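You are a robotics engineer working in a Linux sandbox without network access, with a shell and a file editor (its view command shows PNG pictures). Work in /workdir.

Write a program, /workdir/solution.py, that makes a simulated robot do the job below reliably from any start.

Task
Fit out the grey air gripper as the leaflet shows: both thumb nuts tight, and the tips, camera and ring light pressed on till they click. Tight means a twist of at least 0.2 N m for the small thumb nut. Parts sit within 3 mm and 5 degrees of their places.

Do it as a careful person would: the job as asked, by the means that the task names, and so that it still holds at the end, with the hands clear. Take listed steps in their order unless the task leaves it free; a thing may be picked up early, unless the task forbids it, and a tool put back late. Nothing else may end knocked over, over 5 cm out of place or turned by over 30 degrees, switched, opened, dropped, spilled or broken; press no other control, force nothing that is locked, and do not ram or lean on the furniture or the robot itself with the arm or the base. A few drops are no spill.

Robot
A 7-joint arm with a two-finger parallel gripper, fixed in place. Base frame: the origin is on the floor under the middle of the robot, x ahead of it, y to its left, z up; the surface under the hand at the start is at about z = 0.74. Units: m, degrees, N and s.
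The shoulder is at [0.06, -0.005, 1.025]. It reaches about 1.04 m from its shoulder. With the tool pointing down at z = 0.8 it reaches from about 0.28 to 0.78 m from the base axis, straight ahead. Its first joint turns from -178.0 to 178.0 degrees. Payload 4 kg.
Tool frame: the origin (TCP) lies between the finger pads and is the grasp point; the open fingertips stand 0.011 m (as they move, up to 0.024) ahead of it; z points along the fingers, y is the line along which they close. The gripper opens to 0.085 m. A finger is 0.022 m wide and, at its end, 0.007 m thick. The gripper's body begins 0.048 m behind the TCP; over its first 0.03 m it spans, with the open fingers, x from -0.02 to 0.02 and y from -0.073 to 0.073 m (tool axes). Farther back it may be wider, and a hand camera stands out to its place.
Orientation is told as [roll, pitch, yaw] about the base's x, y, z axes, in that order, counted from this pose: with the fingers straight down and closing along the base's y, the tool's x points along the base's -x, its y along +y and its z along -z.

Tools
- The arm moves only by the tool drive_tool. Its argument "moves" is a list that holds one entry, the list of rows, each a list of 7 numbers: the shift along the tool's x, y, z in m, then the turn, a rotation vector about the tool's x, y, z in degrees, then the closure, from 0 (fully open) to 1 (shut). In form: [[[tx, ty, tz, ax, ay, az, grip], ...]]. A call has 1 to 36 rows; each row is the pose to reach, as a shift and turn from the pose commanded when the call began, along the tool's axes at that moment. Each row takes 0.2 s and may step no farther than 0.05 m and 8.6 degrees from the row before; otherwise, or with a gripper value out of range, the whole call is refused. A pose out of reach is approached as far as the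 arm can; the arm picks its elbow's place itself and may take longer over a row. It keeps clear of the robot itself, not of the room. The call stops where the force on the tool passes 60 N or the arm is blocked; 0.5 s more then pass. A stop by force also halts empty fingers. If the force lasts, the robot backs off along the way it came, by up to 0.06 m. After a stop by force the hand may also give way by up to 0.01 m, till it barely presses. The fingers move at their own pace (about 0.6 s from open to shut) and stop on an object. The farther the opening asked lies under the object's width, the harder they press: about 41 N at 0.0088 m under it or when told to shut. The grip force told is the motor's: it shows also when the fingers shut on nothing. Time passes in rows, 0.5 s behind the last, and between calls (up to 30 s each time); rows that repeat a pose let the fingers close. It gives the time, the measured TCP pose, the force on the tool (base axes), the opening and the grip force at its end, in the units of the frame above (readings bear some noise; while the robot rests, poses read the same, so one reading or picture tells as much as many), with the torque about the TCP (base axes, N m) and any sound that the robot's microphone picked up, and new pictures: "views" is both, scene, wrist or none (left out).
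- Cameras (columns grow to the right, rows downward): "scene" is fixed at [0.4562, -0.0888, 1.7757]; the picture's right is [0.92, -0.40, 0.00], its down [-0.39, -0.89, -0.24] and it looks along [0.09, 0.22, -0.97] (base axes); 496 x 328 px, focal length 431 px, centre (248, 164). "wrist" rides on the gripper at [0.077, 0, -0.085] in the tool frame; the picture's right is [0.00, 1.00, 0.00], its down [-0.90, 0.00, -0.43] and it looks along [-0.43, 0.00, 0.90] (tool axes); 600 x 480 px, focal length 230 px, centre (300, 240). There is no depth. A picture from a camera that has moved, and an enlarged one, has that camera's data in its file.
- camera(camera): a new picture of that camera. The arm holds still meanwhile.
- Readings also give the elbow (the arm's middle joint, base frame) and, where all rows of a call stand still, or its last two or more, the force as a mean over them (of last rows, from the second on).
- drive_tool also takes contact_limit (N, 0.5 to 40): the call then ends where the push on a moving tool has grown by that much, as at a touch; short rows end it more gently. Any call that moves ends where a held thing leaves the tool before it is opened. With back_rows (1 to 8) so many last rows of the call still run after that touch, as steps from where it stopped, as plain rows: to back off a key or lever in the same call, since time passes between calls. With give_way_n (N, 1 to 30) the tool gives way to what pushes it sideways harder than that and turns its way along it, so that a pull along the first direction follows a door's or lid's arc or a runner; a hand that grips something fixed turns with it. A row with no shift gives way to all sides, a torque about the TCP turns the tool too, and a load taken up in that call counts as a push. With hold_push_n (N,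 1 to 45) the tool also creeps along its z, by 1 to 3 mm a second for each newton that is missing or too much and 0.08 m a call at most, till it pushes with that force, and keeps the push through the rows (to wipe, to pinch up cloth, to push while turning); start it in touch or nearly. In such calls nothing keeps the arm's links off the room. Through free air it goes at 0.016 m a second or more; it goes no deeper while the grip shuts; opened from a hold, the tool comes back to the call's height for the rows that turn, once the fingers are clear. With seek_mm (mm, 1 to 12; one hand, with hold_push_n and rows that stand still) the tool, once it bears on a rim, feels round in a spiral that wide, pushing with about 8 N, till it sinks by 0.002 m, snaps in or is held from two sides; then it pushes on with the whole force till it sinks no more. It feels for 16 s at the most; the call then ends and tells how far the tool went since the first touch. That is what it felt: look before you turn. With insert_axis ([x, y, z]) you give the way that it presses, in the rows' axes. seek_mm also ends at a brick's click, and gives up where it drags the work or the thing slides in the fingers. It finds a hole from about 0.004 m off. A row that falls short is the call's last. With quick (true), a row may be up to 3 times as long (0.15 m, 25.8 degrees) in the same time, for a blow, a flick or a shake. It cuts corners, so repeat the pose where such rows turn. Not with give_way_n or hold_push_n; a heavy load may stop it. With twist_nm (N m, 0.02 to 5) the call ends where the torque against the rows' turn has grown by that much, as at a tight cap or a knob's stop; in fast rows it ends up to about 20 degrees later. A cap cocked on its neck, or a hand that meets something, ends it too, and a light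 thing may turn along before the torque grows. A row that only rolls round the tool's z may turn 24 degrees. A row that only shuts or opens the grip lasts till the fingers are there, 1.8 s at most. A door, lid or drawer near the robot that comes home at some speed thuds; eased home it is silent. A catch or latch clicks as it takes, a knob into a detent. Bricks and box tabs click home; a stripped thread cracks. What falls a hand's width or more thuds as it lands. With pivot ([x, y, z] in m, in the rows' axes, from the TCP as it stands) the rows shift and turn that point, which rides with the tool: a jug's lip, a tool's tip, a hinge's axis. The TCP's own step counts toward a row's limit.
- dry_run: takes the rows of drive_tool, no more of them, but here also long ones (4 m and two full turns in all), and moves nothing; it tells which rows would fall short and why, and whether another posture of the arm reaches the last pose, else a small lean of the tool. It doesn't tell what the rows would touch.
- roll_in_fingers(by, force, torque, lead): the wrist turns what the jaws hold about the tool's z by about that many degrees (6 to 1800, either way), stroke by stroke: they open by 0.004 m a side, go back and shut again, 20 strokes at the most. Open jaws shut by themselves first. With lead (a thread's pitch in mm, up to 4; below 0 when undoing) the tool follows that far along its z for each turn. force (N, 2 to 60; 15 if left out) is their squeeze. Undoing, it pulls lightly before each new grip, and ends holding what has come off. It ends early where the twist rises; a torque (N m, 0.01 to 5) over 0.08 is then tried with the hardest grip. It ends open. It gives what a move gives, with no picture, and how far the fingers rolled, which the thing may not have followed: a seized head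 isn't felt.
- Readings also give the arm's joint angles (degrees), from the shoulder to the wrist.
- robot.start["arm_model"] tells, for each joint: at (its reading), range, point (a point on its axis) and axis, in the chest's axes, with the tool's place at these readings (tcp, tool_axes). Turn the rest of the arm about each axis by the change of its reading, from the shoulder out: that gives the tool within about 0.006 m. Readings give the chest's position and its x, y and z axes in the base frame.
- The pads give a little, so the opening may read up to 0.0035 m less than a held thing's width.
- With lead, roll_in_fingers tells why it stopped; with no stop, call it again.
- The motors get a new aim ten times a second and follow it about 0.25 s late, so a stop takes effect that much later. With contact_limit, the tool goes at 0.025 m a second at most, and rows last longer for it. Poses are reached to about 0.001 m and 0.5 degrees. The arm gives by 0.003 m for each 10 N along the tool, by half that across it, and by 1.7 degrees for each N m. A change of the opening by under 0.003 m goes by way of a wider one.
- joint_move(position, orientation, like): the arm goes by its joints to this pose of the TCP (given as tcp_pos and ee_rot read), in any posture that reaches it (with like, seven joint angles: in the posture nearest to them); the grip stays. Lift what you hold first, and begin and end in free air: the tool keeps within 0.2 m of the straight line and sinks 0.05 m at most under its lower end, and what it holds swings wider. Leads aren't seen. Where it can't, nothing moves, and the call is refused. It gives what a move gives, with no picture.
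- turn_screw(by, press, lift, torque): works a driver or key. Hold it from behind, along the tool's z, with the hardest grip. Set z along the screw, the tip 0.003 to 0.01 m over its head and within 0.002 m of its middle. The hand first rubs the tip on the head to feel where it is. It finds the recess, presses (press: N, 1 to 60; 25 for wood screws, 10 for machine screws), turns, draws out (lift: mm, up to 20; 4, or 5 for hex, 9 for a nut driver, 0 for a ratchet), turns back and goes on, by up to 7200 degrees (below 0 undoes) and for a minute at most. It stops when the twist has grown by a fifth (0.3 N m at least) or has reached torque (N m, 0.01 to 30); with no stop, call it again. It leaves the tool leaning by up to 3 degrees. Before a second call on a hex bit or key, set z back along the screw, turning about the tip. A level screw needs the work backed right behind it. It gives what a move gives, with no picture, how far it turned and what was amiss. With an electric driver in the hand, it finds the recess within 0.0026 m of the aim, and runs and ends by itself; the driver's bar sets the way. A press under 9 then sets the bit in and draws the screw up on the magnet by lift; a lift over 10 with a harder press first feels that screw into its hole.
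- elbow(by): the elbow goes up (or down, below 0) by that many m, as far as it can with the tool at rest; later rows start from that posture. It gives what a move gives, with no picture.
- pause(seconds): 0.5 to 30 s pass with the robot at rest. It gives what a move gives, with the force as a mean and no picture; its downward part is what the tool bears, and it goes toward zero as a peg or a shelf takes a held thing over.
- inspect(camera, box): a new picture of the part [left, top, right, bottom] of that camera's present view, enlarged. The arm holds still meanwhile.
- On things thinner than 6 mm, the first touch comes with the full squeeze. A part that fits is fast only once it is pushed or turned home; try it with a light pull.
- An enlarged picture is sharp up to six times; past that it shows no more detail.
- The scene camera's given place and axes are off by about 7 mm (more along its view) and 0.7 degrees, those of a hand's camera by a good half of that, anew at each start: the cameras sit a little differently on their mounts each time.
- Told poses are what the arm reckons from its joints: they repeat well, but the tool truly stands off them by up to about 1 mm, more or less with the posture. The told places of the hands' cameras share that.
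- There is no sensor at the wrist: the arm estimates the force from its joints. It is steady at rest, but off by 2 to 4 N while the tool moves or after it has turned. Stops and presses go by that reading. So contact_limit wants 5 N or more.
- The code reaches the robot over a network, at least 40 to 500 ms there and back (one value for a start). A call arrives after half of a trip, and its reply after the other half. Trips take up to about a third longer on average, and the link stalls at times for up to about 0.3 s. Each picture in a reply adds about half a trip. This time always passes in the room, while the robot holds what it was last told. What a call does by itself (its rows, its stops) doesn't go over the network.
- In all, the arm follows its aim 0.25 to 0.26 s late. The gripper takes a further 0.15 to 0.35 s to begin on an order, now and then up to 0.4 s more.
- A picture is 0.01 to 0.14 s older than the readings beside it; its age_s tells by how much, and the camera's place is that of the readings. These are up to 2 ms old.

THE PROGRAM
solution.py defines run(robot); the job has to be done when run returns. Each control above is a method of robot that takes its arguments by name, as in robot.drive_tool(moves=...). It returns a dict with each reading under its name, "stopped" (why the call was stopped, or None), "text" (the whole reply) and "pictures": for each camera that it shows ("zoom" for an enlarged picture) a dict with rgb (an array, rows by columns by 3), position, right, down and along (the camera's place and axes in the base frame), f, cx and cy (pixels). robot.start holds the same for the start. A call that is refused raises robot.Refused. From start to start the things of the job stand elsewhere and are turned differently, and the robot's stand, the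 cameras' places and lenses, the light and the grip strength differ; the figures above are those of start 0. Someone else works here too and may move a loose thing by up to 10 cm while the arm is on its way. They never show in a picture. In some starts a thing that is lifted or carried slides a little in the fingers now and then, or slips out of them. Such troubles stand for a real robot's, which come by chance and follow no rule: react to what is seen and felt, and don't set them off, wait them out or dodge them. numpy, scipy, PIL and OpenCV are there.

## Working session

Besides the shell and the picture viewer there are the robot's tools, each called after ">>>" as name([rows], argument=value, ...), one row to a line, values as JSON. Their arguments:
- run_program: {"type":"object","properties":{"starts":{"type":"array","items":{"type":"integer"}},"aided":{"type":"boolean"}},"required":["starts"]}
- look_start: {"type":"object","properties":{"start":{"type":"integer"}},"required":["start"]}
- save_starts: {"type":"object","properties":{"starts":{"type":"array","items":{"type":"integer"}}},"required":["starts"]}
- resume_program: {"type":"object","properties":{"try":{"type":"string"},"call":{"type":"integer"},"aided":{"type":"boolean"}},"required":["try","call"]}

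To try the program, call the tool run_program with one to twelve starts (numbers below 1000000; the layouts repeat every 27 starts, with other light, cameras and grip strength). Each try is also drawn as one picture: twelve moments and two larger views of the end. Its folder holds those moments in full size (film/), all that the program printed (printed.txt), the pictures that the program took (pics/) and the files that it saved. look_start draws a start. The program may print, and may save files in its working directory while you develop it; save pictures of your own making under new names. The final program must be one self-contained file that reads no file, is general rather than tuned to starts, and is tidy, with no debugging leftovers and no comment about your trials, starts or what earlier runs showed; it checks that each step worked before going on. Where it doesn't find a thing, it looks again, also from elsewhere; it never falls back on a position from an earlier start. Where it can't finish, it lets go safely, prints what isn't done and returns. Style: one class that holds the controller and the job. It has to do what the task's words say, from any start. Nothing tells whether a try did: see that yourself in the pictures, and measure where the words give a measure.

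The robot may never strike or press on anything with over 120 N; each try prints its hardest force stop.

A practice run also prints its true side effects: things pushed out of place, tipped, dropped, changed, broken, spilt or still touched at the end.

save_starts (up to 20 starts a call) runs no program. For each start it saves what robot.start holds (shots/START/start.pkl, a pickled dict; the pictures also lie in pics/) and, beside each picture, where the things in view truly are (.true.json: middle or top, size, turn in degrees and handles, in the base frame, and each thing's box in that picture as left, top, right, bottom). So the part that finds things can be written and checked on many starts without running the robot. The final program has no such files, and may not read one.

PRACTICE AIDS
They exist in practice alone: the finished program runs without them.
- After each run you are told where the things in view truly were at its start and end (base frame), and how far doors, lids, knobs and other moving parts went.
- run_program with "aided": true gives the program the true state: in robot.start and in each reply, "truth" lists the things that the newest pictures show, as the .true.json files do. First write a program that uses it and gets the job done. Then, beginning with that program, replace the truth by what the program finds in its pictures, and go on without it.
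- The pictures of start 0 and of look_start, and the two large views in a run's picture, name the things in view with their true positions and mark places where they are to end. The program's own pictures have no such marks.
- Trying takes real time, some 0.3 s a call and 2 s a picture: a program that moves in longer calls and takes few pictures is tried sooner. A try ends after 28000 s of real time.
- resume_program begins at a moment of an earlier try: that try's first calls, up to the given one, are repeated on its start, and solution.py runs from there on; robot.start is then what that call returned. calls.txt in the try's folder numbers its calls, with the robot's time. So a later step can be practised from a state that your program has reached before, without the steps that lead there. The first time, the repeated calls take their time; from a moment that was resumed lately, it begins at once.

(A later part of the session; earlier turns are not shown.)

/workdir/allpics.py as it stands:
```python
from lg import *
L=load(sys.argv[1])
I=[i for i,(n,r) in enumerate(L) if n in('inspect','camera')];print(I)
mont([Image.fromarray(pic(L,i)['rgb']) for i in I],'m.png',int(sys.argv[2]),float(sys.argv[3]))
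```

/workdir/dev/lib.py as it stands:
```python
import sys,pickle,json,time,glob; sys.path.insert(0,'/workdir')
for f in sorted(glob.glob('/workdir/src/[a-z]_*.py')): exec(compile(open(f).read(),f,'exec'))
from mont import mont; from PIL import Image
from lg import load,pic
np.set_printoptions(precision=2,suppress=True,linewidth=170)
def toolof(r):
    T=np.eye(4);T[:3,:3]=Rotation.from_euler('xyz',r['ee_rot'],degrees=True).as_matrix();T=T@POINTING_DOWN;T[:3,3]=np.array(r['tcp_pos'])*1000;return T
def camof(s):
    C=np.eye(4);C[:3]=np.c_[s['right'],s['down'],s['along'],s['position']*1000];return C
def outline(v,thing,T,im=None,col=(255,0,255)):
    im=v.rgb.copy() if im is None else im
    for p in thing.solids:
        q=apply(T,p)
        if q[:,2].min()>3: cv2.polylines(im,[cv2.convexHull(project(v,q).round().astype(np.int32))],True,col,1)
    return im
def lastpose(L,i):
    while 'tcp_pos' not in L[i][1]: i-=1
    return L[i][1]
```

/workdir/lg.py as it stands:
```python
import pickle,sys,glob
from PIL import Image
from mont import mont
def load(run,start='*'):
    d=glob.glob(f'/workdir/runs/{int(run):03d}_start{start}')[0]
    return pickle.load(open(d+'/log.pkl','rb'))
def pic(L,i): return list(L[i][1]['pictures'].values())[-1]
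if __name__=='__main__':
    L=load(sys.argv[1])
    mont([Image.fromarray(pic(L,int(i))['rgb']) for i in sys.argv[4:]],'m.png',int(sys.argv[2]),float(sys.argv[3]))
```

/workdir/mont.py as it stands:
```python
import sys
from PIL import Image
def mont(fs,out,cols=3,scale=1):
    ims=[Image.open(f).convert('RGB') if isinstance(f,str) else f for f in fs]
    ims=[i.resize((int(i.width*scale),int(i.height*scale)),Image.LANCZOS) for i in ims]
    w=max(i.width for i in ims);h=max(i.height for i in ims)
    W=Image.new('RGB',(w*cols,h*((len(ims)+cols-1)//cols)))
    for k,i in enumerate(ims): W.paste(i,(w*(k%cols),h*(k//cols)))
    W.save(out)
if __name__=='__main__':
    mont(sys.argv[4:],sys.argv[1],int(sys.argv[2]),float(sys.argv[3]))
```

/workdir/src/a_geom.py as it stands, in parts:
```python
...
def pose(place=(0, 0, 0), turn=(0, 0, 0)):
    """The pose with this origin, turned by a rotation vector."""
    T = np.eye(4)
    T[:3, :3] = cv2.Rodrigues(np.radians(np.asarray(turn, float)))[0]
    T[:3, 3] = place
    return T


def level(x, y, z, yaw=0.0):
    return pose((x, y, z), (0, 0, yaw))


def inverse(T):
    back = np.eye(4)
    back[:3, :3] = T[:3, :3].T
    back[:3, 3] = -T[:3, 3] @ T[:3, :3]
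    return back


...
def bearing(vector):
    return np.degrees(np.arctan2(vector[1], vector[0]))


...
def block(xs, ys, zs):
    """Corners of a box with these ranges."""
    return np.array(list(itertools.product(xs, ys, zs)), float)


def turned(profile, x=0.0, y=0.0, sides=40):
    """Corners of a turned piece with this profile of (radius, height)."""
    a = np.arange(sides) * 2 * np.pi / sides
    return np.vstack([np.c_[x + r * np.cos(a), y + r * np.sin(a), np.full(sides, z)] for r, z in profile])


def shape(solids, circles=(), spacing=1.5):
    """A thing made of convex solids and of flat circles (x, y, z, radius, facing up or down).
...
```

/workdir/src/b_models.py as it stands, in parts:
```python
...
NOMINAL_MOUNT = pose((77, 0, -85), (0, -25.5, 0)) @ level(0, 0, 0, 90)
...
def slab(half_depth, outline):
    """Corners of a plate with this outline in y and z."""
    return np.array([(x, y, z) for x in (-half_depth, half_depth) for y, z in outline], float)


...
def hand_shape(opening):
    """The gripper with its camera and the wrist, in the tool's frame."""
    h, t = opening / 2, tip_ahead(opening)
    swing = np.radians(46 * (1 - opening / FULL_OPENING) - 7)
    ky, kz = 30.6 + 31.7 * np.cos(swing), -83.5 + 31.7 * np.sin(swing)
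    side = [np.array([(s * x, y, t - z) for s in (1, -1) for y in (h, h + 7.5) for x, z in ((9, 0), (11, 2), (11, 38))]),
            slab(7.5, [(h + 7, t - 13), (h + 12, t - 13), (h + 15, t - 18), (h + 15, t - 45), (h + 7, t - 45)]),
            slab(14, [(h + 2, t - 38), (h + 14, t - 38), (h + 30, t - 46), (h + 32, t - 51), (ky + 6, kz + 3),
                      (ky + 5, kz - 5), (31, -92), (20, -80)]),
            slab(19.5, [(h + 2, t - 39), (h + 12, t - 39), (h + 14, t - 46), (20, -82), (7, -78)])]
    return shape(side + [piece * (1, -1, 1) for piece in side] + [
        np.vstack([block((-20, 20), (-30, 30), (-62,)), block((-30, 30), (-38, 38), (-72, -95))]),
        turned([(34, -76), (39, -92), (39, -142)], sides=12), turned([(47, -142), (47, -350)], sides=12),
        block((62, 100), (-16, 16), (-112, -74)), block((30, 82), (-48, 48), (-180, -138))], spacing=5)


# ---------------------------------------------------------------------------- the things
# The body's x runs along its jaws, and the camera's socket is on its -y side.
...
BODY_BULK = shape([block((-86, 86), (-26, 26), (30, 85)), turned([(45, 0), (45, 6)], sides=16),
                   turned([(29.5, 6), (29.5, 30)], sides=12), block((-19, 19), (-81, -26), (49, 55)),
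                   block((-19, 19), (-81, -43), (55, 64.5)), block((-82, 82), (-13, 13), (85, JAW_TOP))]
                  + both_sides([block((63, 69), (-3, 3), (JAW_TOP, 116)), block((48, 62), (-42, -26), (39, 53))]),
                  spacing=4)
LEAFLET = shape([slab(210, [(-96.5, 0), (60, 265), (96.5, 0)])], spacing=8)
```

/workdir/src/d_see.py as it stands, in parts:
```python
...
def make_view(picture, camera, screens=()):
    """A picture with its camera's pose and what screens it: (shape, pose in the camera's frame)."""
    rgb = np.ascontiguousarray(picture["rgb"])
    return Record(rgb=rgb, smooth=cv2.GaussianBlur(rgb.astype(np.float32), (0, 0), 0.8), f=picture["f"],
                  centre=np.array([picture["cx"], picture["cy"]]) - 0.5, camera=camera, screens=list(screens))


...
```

View /workdir/m.png

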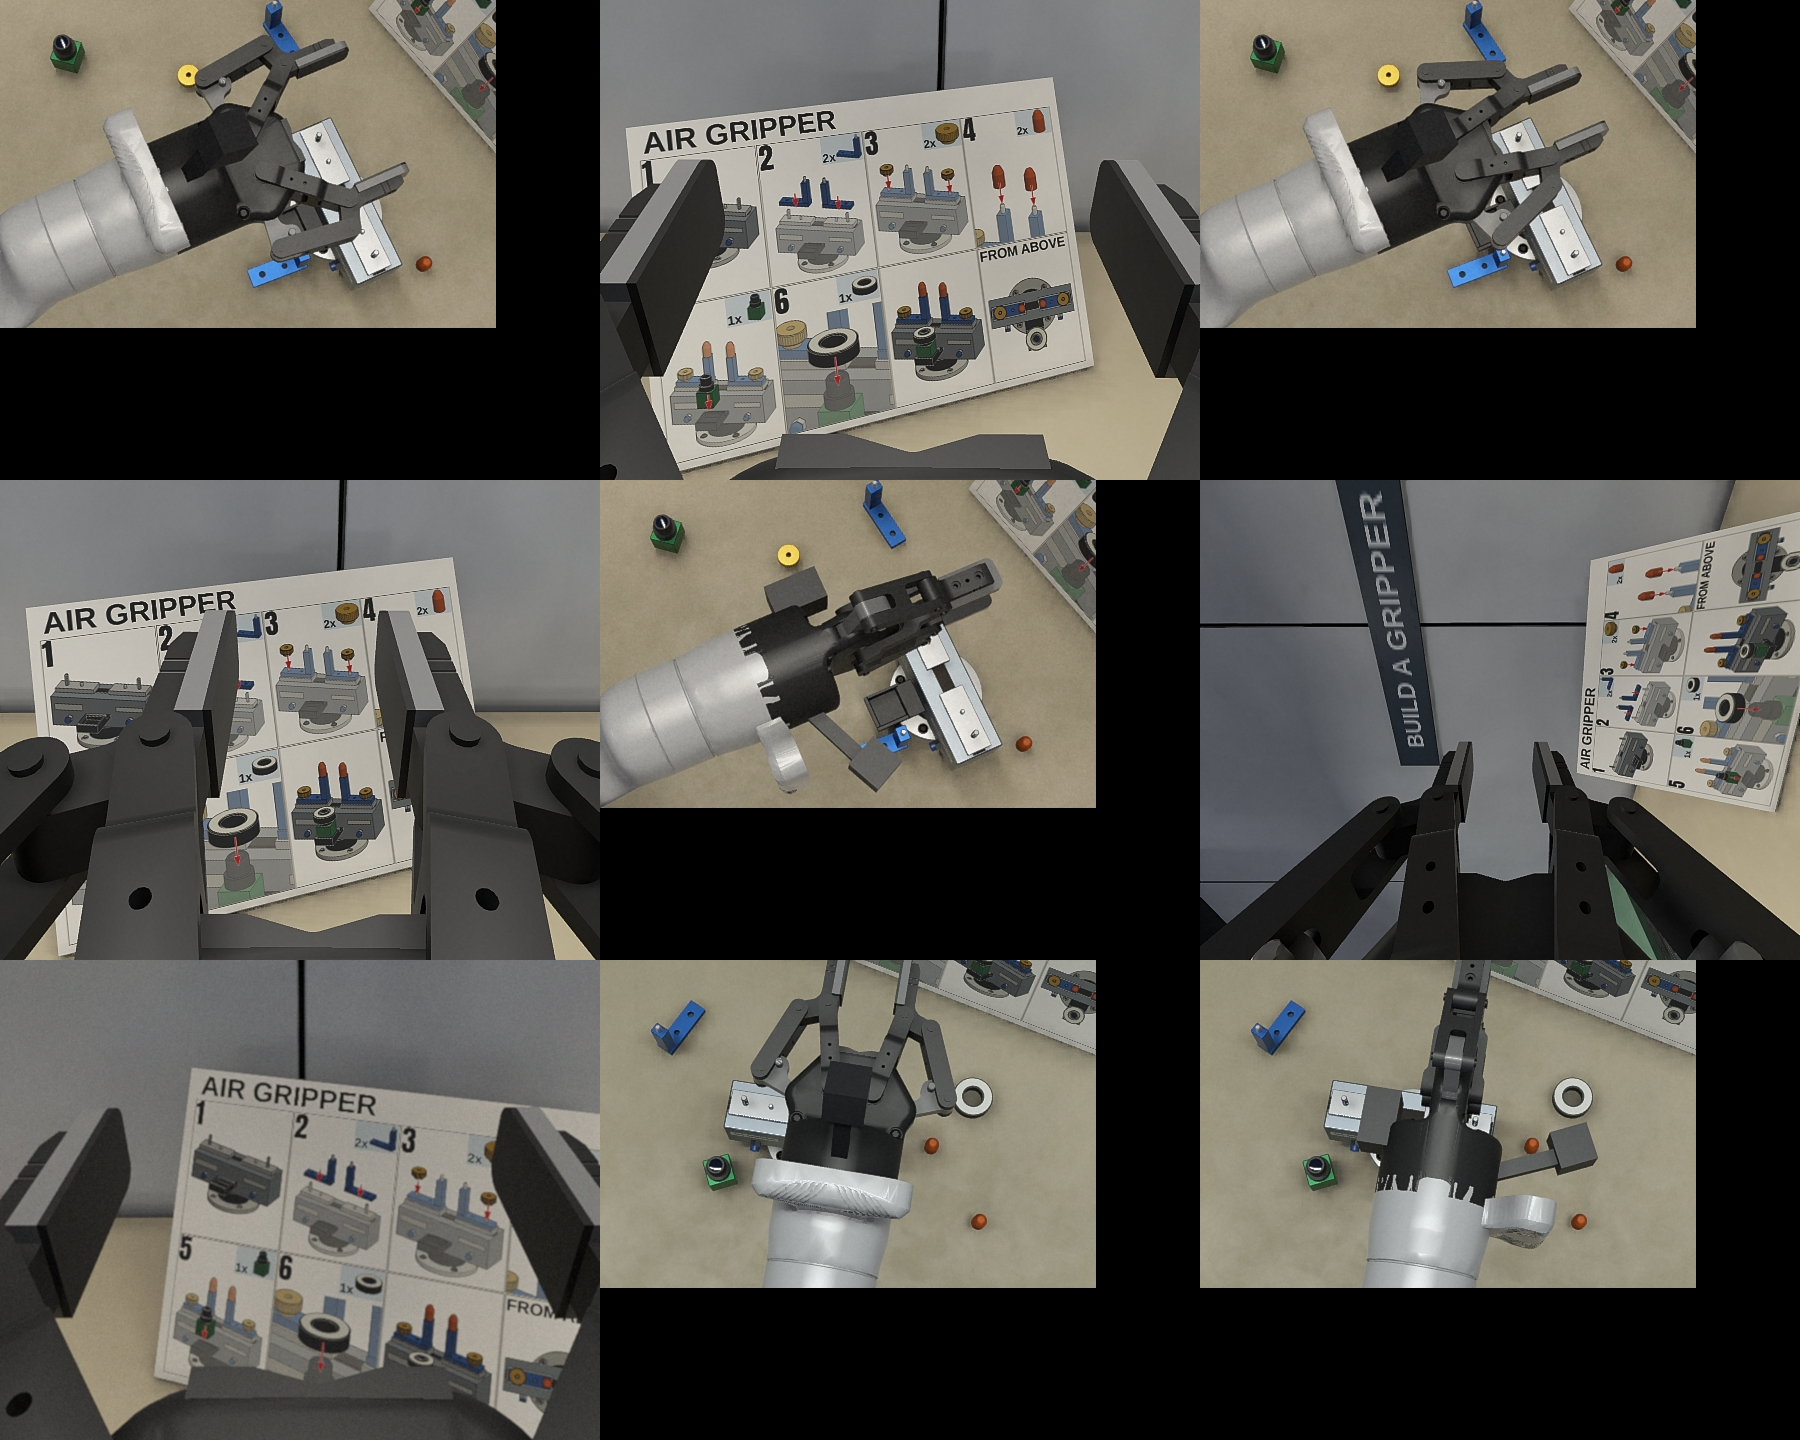

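```bash
cd /workdir/dev && cat > t.py <<'E'
from lib import *
LL=pickle.load(open('layouts.pkl','rb'))
for i in range(20):
    d=pickle.load(open(f'/workdir/shots/{i}/start.pkl','rb'))
    B,P=LL[i]
    print(i,d['tcp_pos'],d['joint angles'],B[:2,3].round(),round(bearing(B[:,0])),len(P),[(n,Q[:2,3].round(),round(bearing(Q[:,0]))) for n,Q in P if n=='leaflet'])
E
python t.py; cd ..; python allpics.py 3 5 0.6
```

```text
0 [0.3839, 0.1682, 1.0951] [-3.6, 9.9, -37.0, 88.7, 6.0, 83.4, 146.3] [650.  50.] -90 8 []
1 [0.3446, 0.3047, 1.0485] [47.6, 15.2, 1.2, 88.1, -0.3, 76.6, 133.6] [596. 100.] -91 8 []
2 [0.3804, 0.2582, 1.1258] [36.6, 13.4, -2.7, 76.4, 0.6, 90.2, 140.7] [650.  51.] -90 8 []
3 [0.3798, 0.2593, 1.1215] [36.8, 13.4, -2.7, 77.1, 0.6, 89.4, 140.6] [600. -99.] -89 8 []
4 [0.4683, 0.0634, 1.0719] [-29.8, 22.8, -57.0, 83.9, 19.1, 83.5, 152.7] [628. 113.] -82 8 []
5 [0.3222, 0.328, 1.0988] [58.0, 14.5, 9.4, 79.9, -2.4, 85.7, 131.2] [699.  -5.] -96 8 []
6 [0.295, 0.3516, 1.1023] [53.6, 15.1, -3.3, 78.4, 0.8, 86.5, 123.2] [599. 101.] -90 8 []
7 [0.4186, 0.1913, 1.1209] [0.2, 16.2, -38.5, 77.3, 10.0, 89.8, 142.3] [648.  -1.] -91 8 []
8 [0.4587, 0.0186, 1.0956] [-45.8, 35.9, -89.2, 82.1, 36.1, 96.0, 141.1] [700. 200.] -90 8 []
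9 [0.4144, -0.199, 1.1176] [-9.3, 12.9, 26.8, 79.6, -5.9, 88.8, -144.4] [651.  50.] -90 8 []
10 [0.4808, -0.2537, 1.0325] [-10.3, 27.7, 34.6, 76.5, -15.5, 80.5, -135.6] [701. 101.] -90 8 []
11 [0.4562, 0.0568, 1.0919] [-40.4, 36.7, -89.9, 82.8, 36.9, 95.7, 134.8] [ 601. -200.] 89 8 []
12 [0.3239, 0.3435, 1.1083] [53.2, 16.4, 1.4, 75.5, -0.4, 88.1, 128.1] [701.   2.] -89 8 []
13 [0.4337, 0.153, 1.1227] [-5.8, 15.8, -38.6, 77.5, 9.8, 90.0, 148.4] [650.  50.] -90 8 []
14 [0.4652, -0.043, 1.0509] [-138.3, -42.2, -83.5, 88.0, -42.1, 95.9, -128.4] [649. 151.] -90 8 []
15 [0.3572, -0.2901, 1.0542] [-43.0, 14.8, 2.0, 87.6, -0.5, 77.6, -135.0] [ 597. -100.] -89 8 []
16 [0.4266, -0.1714, 1.1012] [-3.0, 13.0, 29.1, 82.8, -6.3, 85.8, -148.1] [649. 100.] -90 8 []
17 [0.3756, 0.023, 1.131] [107.8, -24.7, 72.6, 92.2, 23.7, 95.2, 145.4] [ 458. -459.] -136 8 []
18 [0.4011, -0.2251, 1.0909] [-10.3, 13.8, 30.8, 83.9, -7.1, 84.2, -138.9] [600. -99.] -90 8 []
19 [0.4429, -0.125, 1.0564] [12.7, 14.8, 40.5, 90.6, -9.8, 78.2, -151.1] [649. 101.] -90 8 []
[2, 4, 5, 6, 7, 8, 10, 11, 12, 13, 14, 16, 17, 18, 19, 20, 22, 23, 24, 25, 26, 28, 29, 30, 31, 32, 34, 35, 36, 37, 38, 40, 41, 42, 43, 44]
```

View /workdir/m.png

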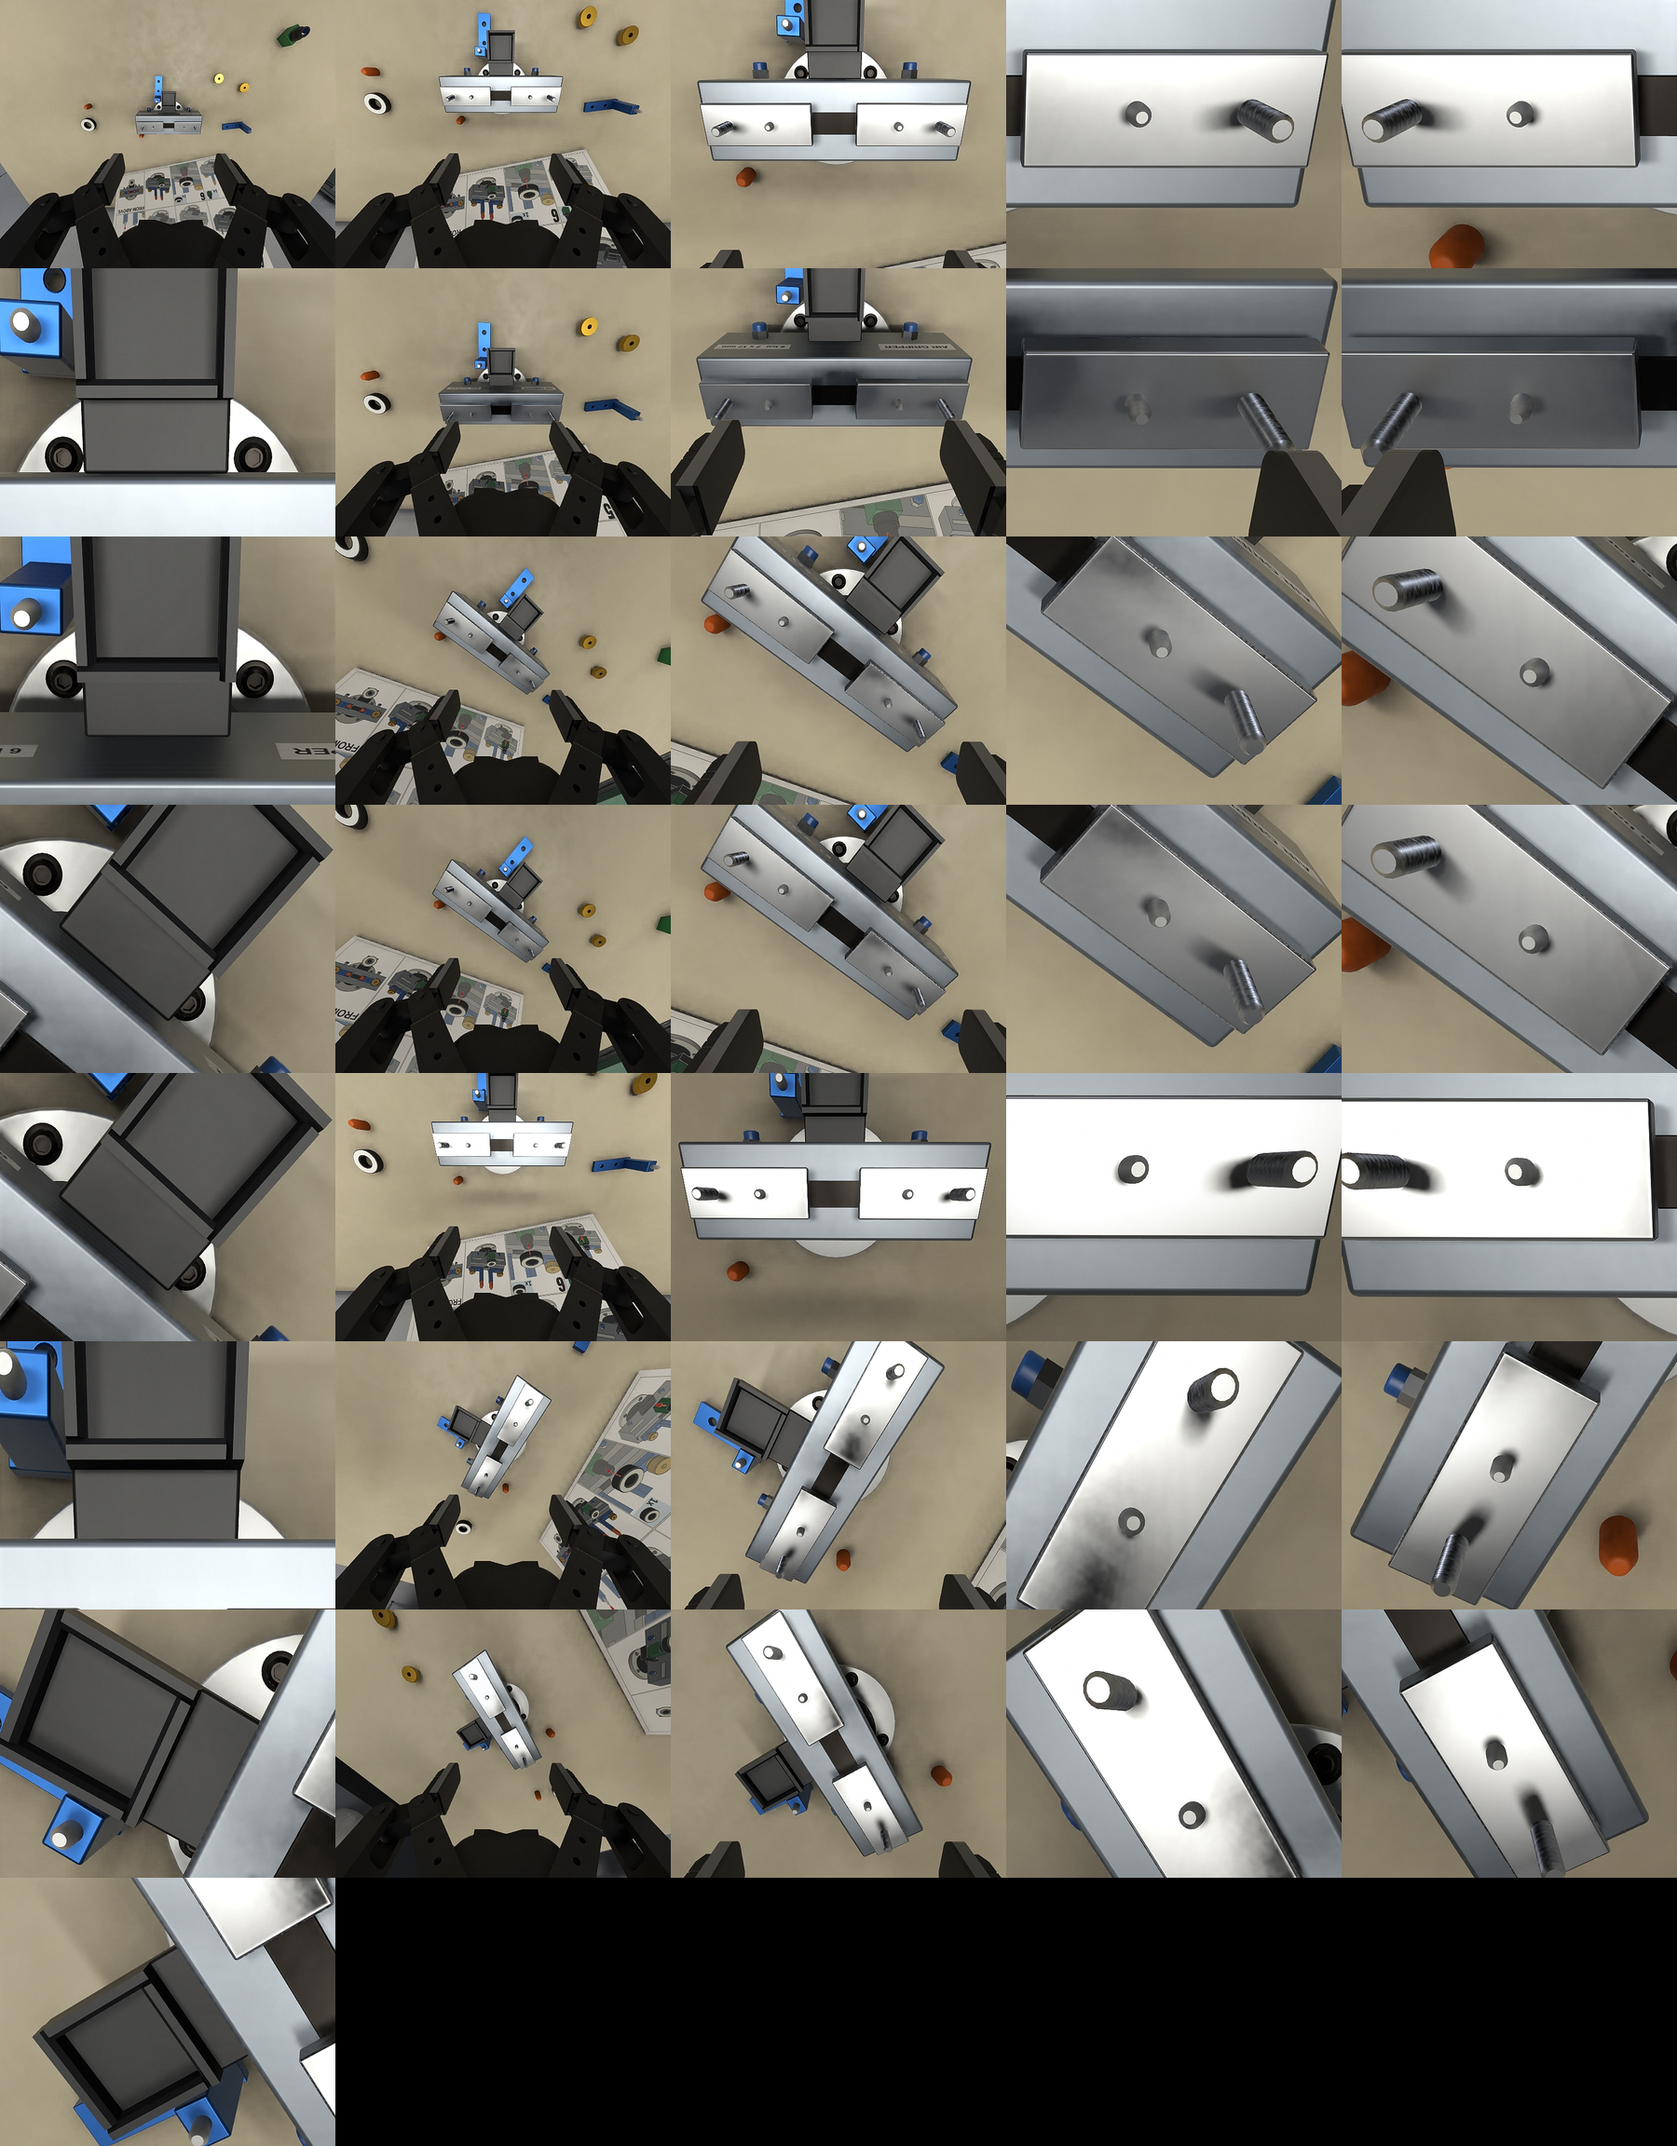

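```bash
cd /workdir && python - <<'E'
s=open('src/b_models.py').read()
a=s.index('    side = [np.array([(s * x'); b=s.index('# ---------------------------------------------------------------------------- the things')
s=s[:a]+'''    side = [np.vstack([block((-x, x), (h, h + 7.5), (t - z,)) for x, z in ((9, 0), (11, 2), (11, 38))]),
            slab(7.5, [(h + 7, t - 7), (h + 12, t - 9), (h + 14.5, t - 14), (h + 14.5, t - 45), (h + 7, t - 45)]),
            slab(14, [(h + 2, t - 38), (h + 14, t - 38), (h + 30, t - 46), (h + 32, t - 51), (ky + 6, kz + 3),
                      (ky + 5, kz - 5), (31, -92), (20, -80)]),
            slab(19.5, [(h + 2, t - 39), (h + 12, t - 39), (h + 14, t - 46), (20, -82), (7, -78)])]
    return shape(side + [piece * (1, -1, 1) for piece in side] + [
        np.vstack([block((-17, 17), (-22, 22), (-62,)), turned([(41, -84), (41, -142)], sides=12)]),
        turned([(40, -142), (47, -200), (47, -350)], sides=12), block((-54, -30), (-21, 21), (-114, -76)),
        np.vstack([block((60, 102), (-17, 17), (-116, -74)), block((36,), (-6, 6), (-124, -110))]),
        block((30, 80), (-48, 48), (-162, -134))], spacing=5)


'''+s[b:]
open('src/b_models.py','w').write(s)
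E
cd dev && cat > t.py <<'E'
from lib import *
M=pose((-1.70,-1.36,-1.32))@NOMINAL_MOUNT@pose(turn=(-.2,-.16,-.04))
ims=[]
def V(r,i,s=0):
    L=load(r,s); T=toolof(lastpose(L,i)); return make_view(pic(L,i),T@M),T,lastpose(L,i)['grip_width']*1000
B=level(650,50,740,-90); Lf=level(936,77,740,-76)
for r,i in((3,2),(3,11),(3,30),(3,34),(8,6),(3,5)):
    v,T,w=V(r,i)
    im=outline(v,BODY_BULK,inverse(v.camera)@B); im=outline(v,LEAFLET,inverse(v.camera)@Lf,im,(255,0,0)); im=outline(v,hand_shape(round(w)),inverse(M),im,(0,255,0))
    ims.append(Image.fromarray(im))
L=load(8,0)
for i in (4,8,13):
    p=pic(L,i); v=make_view(p,camof(p)); T=toolof(lastpose(L,i))
    ims.append(Image.fromarray(outline(v,hand_shape(round(lastpose(L,i)['grip_width']*1000)),inverse(v.camera)@T,None,(0,255,0))))
mont(ims,'../m.png',3,1)
E
python t.py
```

```text
(no output)
```

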